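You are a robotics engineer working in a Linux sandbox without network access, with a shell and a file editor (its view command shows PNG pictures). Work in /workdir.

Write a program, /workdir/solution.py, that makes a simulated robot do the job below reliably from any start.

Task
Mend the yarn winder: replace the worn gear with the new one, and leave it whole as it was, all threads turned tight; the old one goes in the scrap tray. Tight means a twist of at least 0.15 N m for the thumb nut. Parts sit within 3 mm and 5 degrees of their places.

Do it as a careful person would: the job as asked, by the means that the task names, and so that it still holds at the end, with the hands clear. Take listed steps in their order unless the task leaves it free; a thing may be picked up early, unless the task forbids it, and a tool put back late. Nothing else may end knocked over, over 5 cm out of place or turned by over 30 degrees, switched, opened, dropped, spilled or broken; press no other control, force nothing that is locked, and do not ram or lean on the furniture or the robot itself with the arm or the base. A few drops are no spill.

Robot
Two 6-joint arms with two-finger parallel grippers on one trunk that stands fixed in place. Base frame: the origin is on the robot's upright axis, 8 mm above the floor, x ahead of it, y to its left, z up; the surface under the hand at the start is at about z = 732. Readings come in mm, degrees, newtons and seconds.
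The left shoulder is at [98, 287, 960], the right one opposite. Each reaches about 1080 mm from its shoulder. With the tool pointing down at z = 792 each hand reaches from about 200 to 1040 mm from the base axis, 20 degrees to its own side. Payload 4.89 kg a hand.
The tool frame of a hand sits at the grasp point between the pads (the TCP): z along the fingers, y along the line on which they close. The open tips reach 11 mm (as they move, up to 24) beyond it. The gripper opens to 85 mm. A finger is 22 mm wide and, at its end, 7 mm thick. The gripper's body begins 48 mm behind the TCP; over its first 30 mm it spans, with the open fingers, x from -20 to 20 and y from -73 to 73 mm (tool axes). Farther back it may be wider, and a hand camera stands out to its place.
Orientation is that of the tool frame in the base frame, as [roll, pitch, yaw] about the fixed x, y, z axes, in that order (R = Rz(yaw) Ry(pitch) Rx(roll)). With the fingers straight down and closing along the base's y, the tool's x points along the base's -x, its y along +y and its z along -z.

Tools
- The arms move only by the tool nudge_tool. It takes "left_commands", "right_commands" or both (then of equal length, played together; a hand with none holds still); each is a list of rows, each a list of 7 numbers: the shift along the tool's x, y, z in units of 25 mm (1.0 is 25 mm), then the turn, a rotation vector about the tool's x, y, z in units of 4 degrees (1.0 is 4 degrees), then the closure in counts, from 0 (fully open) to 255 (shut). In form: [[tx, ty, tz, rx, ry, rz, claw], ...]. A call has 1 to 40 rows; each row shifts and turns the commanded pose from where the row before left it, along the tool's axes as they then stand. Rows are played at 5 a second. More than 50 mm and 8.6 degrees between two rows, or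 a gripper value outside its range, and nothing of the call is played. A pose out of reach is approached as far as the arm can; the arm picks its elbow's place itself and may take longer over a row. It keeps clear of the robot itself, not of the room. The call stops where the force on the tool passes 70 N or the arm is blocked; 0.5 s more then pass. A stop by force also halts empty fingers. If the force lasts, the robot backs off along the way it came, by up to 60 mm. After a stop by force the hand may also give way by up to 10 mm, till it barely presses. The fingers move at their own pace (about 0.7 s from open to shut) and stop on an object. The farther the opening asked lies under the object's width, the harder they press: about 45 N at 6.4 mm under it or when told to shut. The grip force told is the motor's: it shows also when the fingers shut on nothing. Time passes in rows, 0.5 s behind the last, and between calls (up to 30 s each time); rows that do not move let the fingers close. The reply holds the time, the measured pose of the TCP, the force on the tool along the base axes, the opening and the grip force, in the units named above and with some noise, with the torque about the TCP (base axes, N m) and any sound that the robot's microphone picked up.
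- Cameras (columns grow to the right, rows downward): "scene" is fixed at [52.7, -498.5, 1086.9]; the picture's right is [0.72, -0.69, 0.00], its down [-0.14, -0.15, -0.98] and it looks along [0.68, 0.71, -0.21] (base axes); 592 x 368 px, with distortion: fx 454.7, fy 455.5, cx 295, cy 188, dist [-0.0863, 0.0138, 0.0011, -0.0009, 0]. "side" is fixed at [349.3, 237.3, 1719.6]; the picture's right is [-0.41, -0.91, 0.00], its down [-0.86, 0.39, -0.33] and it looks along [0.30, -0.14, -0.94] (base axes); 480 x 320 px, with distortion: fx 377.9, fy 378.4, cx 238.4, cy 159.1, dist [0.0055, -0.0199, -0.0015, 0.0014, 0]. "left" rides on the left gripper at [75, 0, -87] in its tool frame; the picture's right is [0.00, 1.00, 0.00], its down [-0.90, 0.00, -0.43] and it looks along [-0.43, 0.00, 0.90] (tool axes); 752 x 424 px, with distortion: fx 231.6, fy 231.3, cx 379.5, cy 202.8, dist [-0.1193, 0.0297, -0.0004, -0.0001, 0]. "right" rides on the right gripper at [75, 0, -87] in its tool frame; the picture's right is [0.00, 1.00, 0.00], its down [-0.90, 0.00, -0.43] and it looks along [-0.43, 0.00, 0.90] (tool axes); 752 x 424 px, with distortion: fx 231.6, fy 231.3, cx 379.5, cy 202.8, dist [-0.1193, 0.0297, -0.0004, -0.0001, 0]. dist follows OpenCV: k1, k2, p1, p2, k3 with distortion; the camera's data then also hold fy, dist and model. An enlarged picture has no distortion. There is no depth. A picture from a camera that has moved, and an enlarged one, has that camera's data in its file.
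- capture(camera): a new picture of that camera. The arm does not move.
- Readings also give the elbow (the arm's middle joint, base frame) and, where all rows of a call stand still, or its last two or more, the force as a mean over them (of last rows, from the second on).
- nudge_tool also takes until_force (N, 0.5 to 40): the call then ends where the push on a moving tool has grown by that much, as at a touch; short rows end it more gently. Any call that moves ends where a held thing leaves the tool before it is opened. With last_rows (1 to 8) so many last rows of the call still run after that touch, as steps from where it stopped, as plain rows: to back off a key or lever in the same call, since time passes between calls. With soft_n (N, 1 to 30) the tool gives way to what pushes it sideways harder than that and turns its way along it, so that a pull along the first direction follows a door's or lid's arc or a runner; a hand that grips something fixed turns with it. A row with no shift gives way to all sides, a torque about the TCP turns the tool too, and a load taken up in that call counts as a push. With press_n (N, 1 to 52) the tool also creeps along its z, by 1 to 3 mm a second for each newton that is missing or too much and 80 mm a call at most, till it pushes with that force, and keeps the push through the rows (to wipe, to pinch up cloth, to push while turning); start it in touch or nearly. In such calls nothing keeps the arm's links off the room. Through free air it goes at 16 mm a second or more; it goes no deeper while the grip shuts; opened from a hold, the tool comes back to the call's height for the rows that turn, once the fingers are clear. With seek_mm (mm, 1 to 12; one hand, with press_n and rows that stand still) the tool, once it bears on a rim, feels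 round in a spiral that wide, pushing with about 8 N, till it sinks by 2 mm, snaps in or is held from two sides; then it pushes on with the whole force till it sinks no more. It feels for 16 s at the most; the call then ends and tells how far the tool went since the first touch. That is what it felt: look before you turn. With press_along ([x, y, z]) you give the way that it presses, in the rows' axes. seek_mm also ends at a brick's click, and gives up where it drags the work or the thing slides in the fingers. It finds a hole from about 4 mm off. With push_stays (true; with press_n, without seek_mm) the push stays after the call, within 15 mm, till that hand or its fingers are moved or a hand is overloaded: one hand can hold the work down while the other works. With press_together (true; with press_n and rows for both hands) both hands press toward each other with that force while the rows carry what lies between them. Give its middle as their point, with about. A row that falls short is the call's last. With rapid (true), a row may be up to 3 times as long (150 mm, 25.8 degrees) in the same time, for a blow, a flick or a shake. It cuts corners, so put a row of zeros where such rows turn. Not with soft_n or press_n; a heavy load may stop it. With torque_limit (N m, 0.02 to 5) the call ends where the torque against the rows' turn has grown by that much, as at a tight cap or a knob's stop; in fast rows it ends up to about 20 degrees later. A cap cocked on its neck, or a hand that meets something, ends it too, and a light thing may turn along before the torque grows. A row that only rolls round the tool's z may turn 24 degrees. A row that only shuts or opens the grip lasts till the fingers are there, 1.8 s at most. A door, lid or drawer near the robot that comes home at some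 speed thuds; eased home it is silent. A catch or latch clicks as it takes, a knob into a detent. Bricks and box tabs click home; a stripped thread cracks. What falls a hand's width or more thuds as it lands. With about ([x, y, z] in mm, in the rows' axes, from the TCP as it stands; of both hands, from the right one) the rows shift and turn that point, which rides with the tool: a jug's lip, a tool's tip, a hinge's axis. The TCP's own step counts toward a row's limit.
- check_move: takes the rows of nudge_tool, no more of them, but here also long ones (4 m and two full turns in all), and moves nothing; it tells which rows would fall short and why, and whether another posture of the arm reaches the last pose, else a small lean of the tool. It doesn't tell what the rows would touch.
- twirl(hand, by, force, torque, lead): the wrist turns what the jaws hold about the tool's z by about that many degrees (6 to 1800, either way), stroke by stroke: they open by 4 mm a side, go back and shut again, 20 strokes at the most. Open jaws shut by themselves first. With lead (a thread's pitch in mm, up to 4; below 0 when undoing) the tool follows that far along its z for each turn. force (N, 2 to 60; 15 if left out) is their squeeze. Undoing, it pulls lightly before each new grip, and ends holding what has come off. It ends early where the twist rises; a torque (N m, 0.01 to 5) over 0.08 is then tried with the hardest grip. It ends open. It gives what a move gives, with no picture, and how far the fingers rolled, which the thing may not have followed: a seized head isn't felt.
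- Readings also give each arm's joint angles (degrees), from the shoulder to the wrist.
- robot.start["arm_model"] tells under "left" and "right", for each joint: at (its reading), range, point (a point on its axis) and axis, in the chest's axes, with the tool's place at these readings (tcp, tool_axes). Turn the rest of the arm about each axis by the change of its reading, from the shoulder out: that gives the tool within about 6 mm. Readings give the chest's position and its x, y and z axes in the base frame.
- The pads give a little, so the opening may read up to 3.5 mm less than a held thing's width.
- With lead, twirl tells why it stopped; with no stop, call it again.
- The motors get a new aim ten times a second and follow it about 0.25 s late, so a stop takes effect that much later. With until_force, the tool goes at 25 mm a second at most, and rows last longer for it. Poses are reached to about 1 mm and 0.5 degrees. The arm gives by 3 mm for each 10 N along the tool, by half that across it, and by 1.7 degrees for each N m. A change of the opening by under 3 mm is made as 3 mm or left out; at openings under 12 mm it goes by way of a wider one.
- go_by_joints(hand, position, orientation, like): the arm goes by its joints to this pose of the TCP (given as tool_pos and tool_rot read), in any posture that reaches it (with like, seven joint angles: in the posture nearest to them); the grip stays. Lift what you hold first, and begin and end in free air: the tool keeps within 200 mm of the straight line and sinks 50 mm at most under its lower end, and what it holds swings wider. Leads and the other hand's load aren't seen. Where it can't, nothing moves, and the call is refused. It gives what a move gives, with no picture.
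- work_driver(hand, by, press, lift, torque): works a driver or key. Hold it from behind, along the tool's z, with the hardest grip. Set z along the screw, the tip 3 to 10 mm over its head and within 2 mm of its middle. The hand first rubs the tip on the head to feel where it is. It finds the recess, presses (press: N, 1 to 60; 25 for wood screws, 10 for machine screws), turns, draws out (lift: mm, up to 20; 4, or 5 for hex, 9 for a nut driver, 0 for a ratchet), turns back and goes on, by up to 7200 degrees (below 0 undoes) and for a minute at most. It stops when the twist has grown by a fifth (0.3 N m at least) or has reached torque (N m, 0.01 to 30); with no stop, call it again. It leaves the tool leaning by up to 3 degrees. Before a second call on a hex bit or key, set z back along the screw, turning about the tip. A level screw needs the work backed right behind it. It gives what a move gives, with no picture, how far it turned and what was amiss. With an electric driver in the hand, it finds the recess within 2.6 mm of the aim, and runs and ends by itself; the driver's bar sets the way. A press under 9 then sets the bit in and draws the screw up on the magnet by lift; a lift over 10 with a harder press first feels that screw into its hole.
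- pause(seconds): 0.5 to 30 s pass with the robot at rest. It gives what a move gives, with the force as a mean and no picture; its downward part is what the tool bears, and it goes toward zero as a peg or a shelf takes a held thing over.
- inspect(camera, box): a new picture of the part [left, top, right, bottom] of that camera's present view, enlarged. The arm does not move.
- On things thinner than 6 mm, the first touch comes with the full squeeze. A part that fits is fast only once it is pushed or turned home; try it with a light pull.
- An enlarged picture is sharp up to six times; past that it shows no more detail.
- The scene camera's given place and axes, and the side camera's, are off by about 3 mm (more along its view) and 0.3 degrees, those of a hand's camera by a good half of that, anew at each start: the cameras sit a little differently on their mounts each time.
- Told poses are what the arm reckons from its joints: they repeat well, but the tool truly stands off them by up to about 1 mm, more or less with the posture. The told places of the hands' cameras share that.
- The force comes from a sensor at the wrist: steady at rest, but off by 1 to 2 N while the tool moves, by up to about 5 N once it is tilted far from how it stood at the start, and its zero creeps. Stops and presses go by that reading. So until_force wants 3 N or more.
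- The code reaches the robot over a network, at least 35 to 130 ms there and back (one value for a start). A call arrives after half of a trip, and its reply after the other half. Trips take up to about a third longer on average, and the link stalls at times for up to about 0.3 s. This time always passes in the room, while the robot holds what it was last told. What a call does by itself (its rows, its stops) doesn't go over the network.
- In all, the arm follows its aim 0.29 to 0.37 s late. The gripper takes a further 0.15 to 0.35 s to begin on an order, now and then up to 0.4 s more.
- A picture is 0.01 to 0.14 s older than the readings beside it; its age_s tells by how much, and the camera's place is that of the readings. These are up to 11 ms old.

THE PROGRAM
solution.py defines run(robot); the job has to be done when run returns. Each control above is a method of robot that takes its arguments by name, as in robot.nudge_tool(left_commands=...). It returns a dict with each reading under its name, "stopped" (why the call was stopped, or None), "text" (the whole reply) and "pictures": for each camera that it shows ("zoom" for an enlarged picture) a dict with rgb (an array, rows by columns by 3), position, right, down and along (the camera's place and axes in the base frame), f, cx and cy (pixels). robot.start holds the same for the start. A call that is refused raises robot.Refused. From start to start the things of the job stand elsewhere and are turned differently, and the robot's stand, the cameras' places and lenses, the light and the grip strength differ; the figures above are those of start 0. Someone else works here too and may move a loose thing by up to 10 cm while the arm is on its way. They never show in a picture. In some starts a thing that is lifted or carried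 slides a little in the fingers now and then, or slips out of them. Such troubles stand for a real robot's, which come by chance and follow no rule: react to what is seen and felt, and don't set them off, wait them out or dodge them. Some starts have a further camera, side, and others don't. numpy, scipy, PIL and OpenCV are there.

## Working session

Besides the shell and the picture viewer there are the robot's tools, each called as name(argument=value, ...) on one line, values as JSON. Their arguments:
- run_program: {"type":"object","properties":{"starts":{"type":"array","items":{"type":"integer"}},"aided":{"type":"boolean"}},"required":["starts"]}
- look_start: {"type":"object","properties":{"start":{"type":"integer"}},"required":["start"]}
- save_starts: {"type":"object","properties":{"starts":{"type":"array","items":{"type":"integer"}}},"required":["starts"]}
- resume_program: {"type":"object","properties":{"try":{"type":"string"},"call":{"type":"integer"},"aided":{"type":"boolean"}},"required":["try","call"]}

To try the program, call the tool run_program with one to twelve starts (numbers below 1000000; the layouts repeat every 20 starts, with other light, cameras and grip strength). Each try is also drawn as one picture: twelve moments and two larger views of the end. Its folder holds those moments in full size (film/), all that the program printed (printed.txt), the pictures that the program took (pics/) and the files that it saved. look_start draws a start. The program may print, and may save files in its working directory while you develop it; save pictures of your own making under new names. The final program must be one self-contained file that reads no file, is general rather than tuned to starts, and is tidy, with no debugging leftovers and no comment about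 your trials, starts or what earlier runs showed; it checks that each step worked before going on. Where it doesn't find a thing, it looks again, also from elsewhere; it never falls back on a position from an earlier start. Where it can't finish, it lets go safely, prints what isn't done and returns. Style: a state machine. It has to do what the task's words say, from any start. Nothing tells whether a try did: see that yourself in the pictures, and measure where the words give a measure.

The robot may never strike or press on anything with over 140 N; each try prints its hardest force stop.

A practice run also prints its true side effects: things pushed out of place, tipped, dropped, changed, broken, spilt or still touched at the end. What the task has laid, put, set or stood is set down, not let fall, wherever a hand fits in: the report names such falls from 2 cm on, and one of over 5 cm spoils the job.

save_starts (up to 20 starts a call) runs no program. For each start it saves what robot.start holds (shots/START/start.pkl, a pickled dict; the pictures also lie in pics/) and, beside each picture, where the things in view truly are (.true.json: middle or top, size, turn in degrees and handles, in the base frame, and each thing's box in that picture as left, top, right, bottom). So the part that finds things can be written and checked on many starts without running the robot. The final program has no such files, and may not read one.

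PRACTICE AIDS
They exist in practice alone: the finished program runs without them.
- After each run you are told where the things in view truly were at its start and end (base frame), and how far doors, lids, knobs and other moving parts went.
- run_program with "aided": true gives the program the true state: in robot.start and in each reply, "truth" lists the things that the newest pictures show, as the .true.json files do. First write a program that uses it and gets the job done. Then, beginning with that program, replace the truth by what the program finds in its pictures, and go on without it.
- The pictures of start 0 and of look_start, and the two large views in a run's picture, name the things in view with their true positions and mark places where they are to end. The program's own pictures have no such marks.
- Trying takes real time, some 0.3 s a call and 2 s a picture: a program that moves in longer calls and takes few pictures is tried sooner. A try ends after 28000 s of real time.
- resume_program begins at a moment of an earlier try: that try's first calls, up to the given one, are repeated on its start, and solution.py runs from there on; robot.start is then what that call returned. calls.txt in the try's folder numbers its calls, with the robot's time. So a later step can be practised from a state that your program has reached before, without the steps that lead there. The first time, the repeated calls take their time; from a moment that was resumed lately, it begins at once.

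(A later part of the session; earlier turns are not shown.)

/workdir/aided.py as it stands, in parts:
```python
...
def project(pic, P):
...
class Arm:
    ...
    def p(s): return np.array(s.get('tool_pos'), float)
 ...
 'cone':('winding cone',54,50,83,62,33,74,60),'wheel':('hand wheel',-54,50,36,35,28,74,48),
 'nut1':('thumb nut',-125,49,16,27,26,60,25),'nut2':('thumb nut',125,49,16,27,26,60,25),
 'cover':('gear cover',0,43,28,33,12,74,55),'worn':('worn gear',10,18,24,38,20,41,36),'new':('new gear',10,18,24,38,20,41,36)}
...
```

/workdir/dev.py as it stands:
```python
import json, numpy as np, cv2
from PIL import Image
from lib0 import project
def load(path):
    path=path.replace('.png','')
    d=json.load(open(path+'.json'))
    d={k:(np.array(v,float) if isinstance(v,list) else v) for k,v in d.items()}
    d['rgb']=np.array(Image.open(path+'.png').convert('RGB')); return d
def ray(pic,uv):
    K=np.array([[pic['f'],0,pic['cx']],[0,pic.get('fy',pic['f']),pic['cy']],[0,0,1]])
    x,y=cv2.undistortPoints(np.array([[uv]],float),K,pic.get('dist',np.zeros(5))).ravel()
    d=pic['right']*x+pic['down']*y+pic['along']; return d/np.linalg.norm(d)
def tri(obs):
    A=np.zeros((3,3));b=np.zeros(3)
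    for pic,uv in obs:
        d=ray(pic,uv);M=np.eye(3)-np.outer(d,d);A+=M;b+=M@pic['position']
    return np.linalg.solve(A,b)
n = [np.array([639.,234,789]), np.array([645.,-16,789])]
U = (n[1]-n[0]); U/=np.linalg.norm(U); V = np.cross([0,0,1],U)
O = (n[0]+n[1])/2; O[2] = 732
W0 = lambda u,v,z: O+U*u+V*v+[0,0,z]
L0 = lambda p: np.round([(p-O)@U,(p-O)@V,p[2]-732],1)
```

```bash
cd /workdir; f(){ sed -n "$2p" runs/009_start$1/printed.txt | grep -v settle | sed -e 's/ ff [0-9.]*//; s/right hand out of reach, approached as far as the arm can//' | cut -c1-190; echo ======; }; f 2 58,67; f 10 16,30; f 10 44,62; f 9 41,56; f 9 90,96; f 13 148,152; f 13 92,95; grep -B1 SLID runs/009_start*/printed.txt | grep held | cut -c6-100
```

```text
   grip l t 501.1 pos [643.1, 58.2, 811.0] rot [180.0, 0.0, -172.0] F [-0.3, -1.1, 0.7] w 12.0
   pulled l t 503.8 pos [643.2, 58.1, 847.9] rot [179.9, 0.1, -172.0] F [-0.1, 0.4, -2.6] w 12.0
      | 507.6 [409.0, 22.9, 828.4] 15.1 stops so far: 1, the hardest at 111 N | stopped in row 14 (left hand): the force on the tool passed its limit at 111 N (the readings are from after th
   carried l t 507.6 pos [409.0, 22.9, 828.4] rot [-175.7, 0.1, -172.5] F [0.1, -0.1, 6.8] w 15.1
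    held ([409.0, 20.0, 808.0], -82.0, 17) [ 0.  -2.9 -1.4]
      | 509.2 [408.7, 24.0, 829.8] 15.1 stops so far: 1, the hardest at 111 N
   paused l t 509.2 pos [408.7, 24.0, 829.8] rot [-176.3, 0.2, -172.6] F [0.0, 1.6, 4.4] w 15.1
    SLIPPED ([409.0, 22.0, 809.0], -82.0, 16)
      | 510.5 [408.4, 22.6, 932.8] 49.9 stops so far: 1, the hardest at 111 N
    SLIPPED ([426.0, -2.0, 749.0], -67.0, 0)
======
   down r t 51.2 pos [720.0, -268.2, 813.4] rot [-179.8, 0.2, 175.3] F [0.2, 0.0, 0.5] w 40.4
      | 120.5 [719.5, -268.4, 818.3] 38.8 fingers rolled: -880.0 | strokes: 6
      | 194.4 [719.8, -268.4, 821.0] 38.4 fingers rolled: -880.0 | strokes: 6
      | 252.5 [719.8, -268.8, 828.2] 25.2 fingers rolled: -700.0 | strokes: 5 | stopped: it has come off its thread and is still held
   carried r t 261.0 pos [612.8, -293.9, 777.4] rot [-180.0, -0.1, 174.9] F [-0.5, -0.6, 0.7] w 25.2
    held ([613.0, -294.0, 757.0], 42.0, 0) [ 0.2 -0.1 -1.4]
   touch r t 265.9 pos [612.4, -294.1, 766.1] rot [-180.0, 0.0, 174.9] F [0.3, -0.5, 1.2] w 25.2
   left r t 268.5 pos [612.0, -293.8, 797.2] rot [-180.0, 0.0, 174.9] F [-0.4, -0.3, 0.3] w 40.4
    placed ([613.0, -294.0, 746.0], 42.0, 0) [ 612.4 -294.1  746. ]
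wheel remove right 0
    hover ([735.0, -90.0, 806.0], -95.0, 0)
   down r t 277.6 pos [735.0, -90.6, 823.9] rot [-179.8, -0.3, 175.4] F [-0.2, -0.3, 1.1] w 42.0
======
      | 367.3 [741.4, -19.6, 817.6] 38.8 fingers rolled: -900.0 | strokes: 6
      | 368.8 [740.6, -18.1, 817.4] 38.8 : row 4 (row 4: joint 6 at its end (1 is at the shoulder); short by 1.0 mm and 8.0 degrees)
      | 432.9 [741.0, -19.1, 820.8] 38.4 fingers rolled: -700.0 | strokes: 5
      | 434.4 [740.2, -17.5, 820.8] 38.4 : row 4 (row 4: joint 6 at its end (1 is at the shoulder); short by 1.0 mm and 8.0 degrees)
      | 495.6 [740.4, -19.2, 828.6] 25.6 fingers rolled: -700.0 | strokes: 5 | stopped: it has come off its thread and is still held
      | 497.9 [740.0, -18.2, 836.4] 25.6 : row 3 (row 3: joint 6 at its end (1 is at the shoulder); short by 1.0 mm and 4.0 degrees)
      | 498.8 [739.1, -17.3, 836.4] 25.6 : row 1 (row 1: joint 6 at its end (1 is at the shoulder); short by 1.0 mm and 8.0 degrees)
   carried r t 498.8 pos [739.1, -17.3, 836.4] rot [179.6, -0.6, 16.1] F [-0.3, -1.1, 0.0] w 25.6
    held ([740.0, -17.0, 816.0], 64.0, 2) [ 0.9  0.3 -1.4]
      | 499.8 [738.8, -16.4, 836.0] 25.6 : row 1 (row 1: joint 6 at its end (1 is at the shoulder); short by 5.0 mm and 8.0 degrees)
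      | 500.7 [738.2, -15.7, 836.1] 25.6 : row 1 (row 1: joint 6 at its end (1 is at the shoulder); short by 5.0 mm and 8.0 degrees)
      | 501.6 [737.6, -14.7, 835.8] 25.6 : row 1 (row 1: joint 6 at its end (1 is at the shoulder); short by 5.0 mm and 8.0 degrees)
      | 502.5 [737.0, -13.7, 835.7] 25.6 : row 1 (row 1: joint 6 at its end (1 is at the shoulder); short by 2.0 mm and 4.0 degrees)
      | 503.4 [737.0, -13.8, 835.7] 25.6 : row 1 (row 1: joint 6 at its end (1 is at the shoulder); short by 3.0 mm and 4.0 degrees)
   touch r t 503.4 pos [737.0, -13.8, 835.7] rot [179.2, -0.7, 16.6] F [-0.1, -0.8, 0.0] w 25.6
   left r t 505.8 pos [737.6, -12.7, 866.5] rot [179.2, -0.7, 16.6] F [-0.2, -0.4, 0.2] w 40.4
    placed ([734.0, -6.0, 798.0], 52.0, 43) [638.5  14.8 746. ]
cover remove right 0
======
nut1 remove left 0
    hover ([803.0, 186.0, 789.0], -101.0, 0)
   down l t 296.8 pos [803.4, 186.3, 808.0] rot [179.8, -0.2, 168.6] F [-0.1, 0.4, 0.1] w 40.0
      | 364.1 [803.1, 186.2, 811.9] 38.8 fingers rolled: -880.0 | strokes: 6
      | 435.7 [803.1, 185.9, 816.1] 38.0 fingers rolled: -880.0 | strokes: 6
      | 510.6 [803.2, 185.9, 818.9] 38.8 fingers rolled: -880.0 | strokes: 6
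      | 589.5 [802.9, 186.1, 821.9] 38.8 fingers rolled: -880.0 | strokes: 6
      | 667.6 [803.2, 185.9, 824.1] 38.4 fingers rolled: -880.0 | strokes: 6
      | 724.2 [803.1, 185.8, 828.3] 0.0 fingers rolled: -469.0 | strokes: 4 | stopped: the grip shut on nothing
   carried l t 730.7 pos [705.3, 231.1, 770.8] rot [-179.8, 0.2, 168.5] F [-0.3, -0.3, 0.0] w 0.0
    held ([803.0, 186.0, 796.0], 23.0, 0) [ 97.7 -45.1  44.2]
   paused l t 732.3 pos [705.2, 231.2, 771.0] rot [-179.8, 0.3, 168.5] F [-0.5, -0.3, 0.0] w 0.0
    SLIPPED ([803.0, 186.0, 796.0], 23.0, 0)
    SLIPPED ([803.0, 186.0, 796.0], 23.0, 0)
nut1 remove left 1
======
    placed ([811.0, -229.0, 748.0], -102.0, 0) [ 811. -229.  748.]
new mount left 0
    hover ([593.0, 25.0, 744.0], 91.0, 0)
    MOVED at hover
    hover ([591.0, 21.0, 744.0], 91.0, 0)
   down l t 812.6 pos [591.2, 21.4, 769.9] rot [-179.9, 0.2, 168.4] F [-0.5, -0.5, -0.1] w 34.4
======
    placed ([717.0, -117.0, 812.0], -99.0, 0) [ 716.7 -116.7  812. ]
cone mount right 0
    hover ([392.0, -192.0, 785.0], -106.0, 0)
    MOVED at hover
    hover ([392.0, -192.0, 785.0], -106.0, 0)
======
   grip r t 568.9 pos [471.2, -130.6, 778.6] rot [-179.8, -0.2, 170.5] F [-1.1, -0.3, 1.6] w 12.0
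   carried r t 572.7 pos [707.6, -171.5, 858.9] rot [179.7, -0.2, 170.5] F [-1.3, 0.8, -0.3] w 12.0
    held ([707.0, -171.0, 840.0], -99.0, 3) [-0.6  0.5  0.1]
    SLID
======
009_start1/printed.txt-    held ([503.0, 116.0, 761.0], 162.0, 1) [ 0.   1.2 -4.2]
009_start1/printed.txt-    held ([361.0, -25.0, 775.0], -94.0, 20) [ 1.7  0.5 -1.5]
009_start13/printed.txt-    held ([707.0, -171.0, 840.0], -99.0, 3) [-0.6  0.5  0.1]
009_start17/printed.txt-    held ([509.0, -441.0, 747.0], 45.0, 0) [-0.4 -0.1 -5.4]
009_start17/printed.txt-    held ([614.0, 16.0, 746.0], 32.0, 1) [ 0.  -0.5 -7.7]
009_start2/printed.txt-    held ([519.0, 193.0, 752.0], -3.0, 1) [ 0.9  0.6 -3.3]
009_start3/printed.txt-    held ([563.0, -74.0, 761.0], 74.0, 1) [-0.2 -0.3 -2.6]
009_start3/printed.txt-    held ([558.0, 235.0, 759.0], 11.0, 0) [ 1.1 -0.4 -3.8]
009_start3/printed.txt-    held ([430.0, 82.0, 771.0], -89.0, 18) [ 2.7 -0.8 -2.2]
009_start9/printed.txt-    held ([643.0, -72.0, 748.0], 79.0, 1) [ 0.4 -0.4 -4.1]
```

```bash
cd /workdir; ls runs/009_start9; du -sh runs; df -h . | tail -1; cat >> dev.py <<'E'
import pickle,glob
def logs(pat='runs/009_*'):
    for d in sorted(glob.glob(pat)):
        try: yield d,pickle.load(open(d+'/log.pkl','rb'))
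        except FileNotFoundError: pass
def frame_of(tr):
    n = sorted([np.array(t['centre']) for t in tr if t['name']=='thumb nut'], key=lambda p: -p[1])
    U = (n[1]-n[0]); U/=np.linalg.norm(U); V = np.cross([0,0,1],U)
    O = (n[0]+n[1])/2; O[2] -= 57
    return O,U,V
def sheet(ims,cols,out,labels=None):
    h=max(i.shape[0] for i in ims);w=max(i.shape[1] for i in ims)
    M=np.zeros((h*((len(ims)+cols-1)//cols),w*cols,3),np.uint8)
    for k,i in enumerate(ims):
        y,x=(k//cols)*h,(k%cols)*w
        M[y:y+i.shape[0],x:x+i.shape[1]]=i if i.ndim==3 else i[...,None]
        if labels: cv2.putText(M,labels[k],(x+3,y+13),0,0.45,(0,0,255),1)
    Image.fromarray(M).save(out)
E
python3 -c "
from dev import *
ims=[];lab=[]
for d,L in logs():
    O,U,V=frame_of(L[2]['truth'])
    e=L[0]
    u,v=np.meshgrid(np.arange(-600,600,2.5),np.arange(350,-450,-2.5))
    P=O+u[...,None]*U+v[...,None]*V
    m=project(e['pic'],P).astype(np.float32)
    im=cv2.remap(e['pic']['rgb'],m[...,0],m[...,1],cv2.INTER_LINEAR)
    im[(np.abs(u%100)<1)&(np.abs(v%100)<1)]=0
    ims.append(im);lab.append(d)
ims.append(cv2.resize(L[1]['pic']['rgb'],(480,270)));lab.append('f')
sheet(ims,3,'pics/a.png',lab)
for s in range(20):
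    d=pickle.load(open(f'shots/{s}/start.pkl','rb'));p=d['pictures']['left'];print(s,p['f'],p['cx'],p['cy'],p['dist'][:2],d['arm_model']['left']['point'][0],d['arm_model']['right']['point'][0])
" | head -8
```

```text
calls.txt
film
film.png
log.pkl
pics
printed.txt
solution.py
841M	runs
/dev/vda        252G  2.3G   79G   3% /
0 231.6 379.5 202.8 [-0.1193  0.0297] [60.0, 420.0, 0.0] [60.0, -420.0, 0.0]
1 231.6 379.5 202.8 [-0.1193  0.0297] [60.0, 420.0, 0.0] [60.0, -420.0, 0.0]
2 231.6 379.5 202.8 [-0.1193  0.0297] [60.0, 420.0, 0.0] [60.0, -420.0, 0.0]
3 231.6 379.5 202.8 [-0.1193  0.0297] [60.0, 420.0, 0.0] [60.0, -420.0, 0.0]
4 231.6 379.5 202.8 [-0.1193  0.0297] [60.0, 420.0, 0.0] [60.0, -420.0, 0.0]
5 231.6 379.5 202.8 [-0.1193  0.0297] [60.0, 420.0, 0.0] [60.0, -420.0, 0.0]
6 231.6 379.5 202.8 [-0.1193  0.0297] [60.0, 420.0, 0.0] [60.0, -420.0, 0.0]
7 231.6 379.5 202.8 [-0.1193  0.0297] [60.0, 420.0, 0.0] [60.0, -420.0, 0.0]
```

View /workdir/pics/a.png

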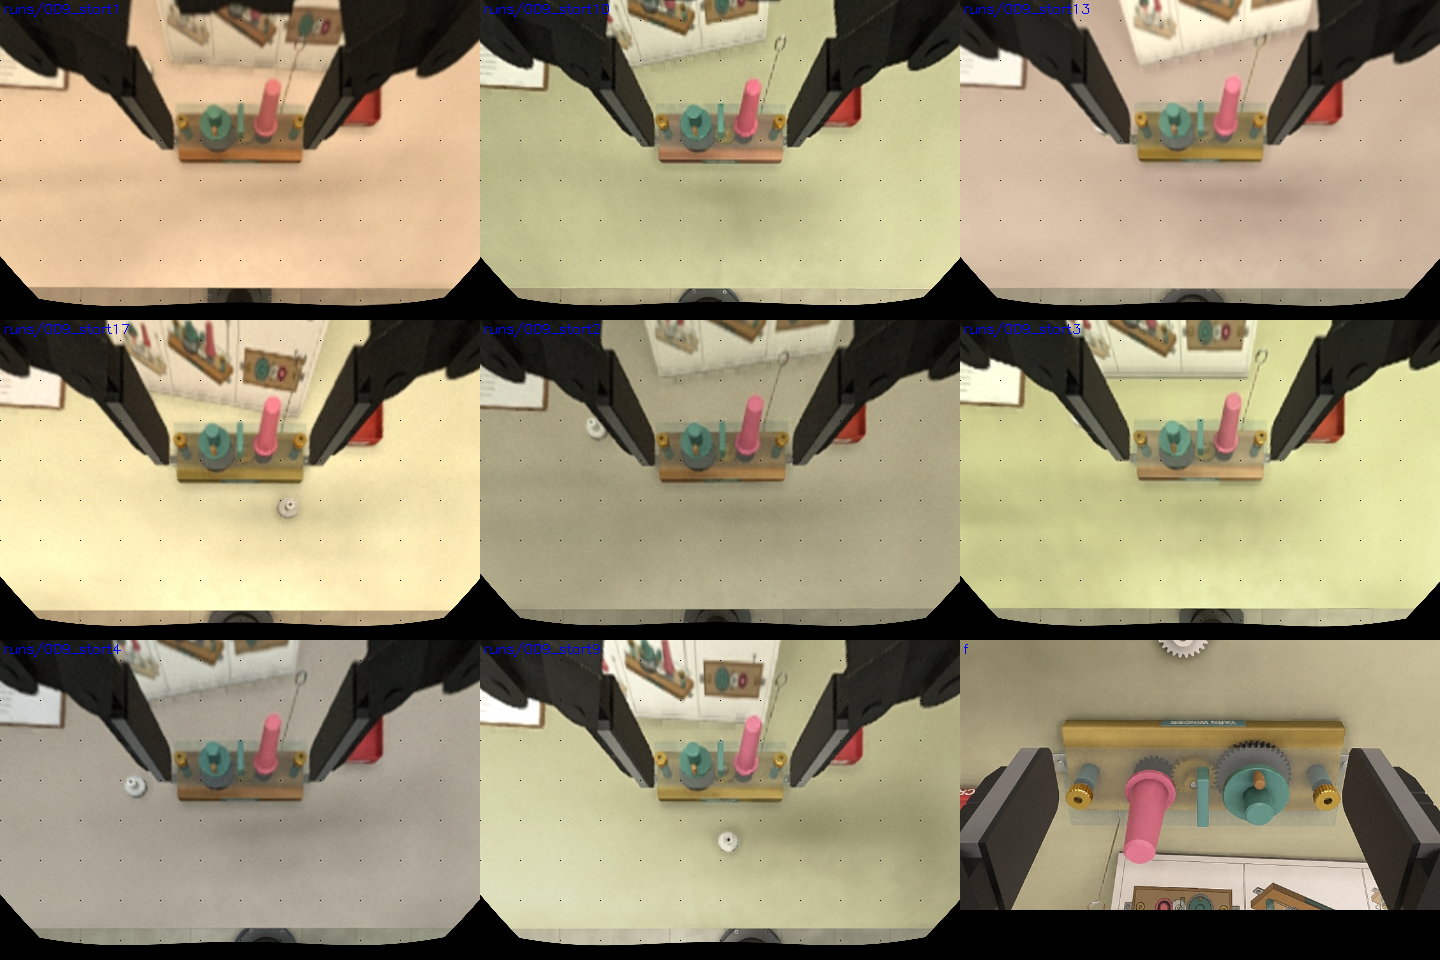

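```bash
cd /workdir; python3 -c "
from dev import *
ims=[];lab=[]
for d,L in logs():
    for tag in ['hover cone','held wheel','hover nut2','held cover','hover new','held new']:
        e=[e for e in L if e['tag']==tag]
        ims.append(cv2.resize(e[0]['pic']['rgb'][:,130:-130],(280,240),interpolation=cv2.INTER_AREA) if e else np.zeros((240,280,3),np.uint8));lab.append(d[9:]+tag)
sheet(ims,6,'pics/a.png',lab)
"
```

```text
(no output)
```

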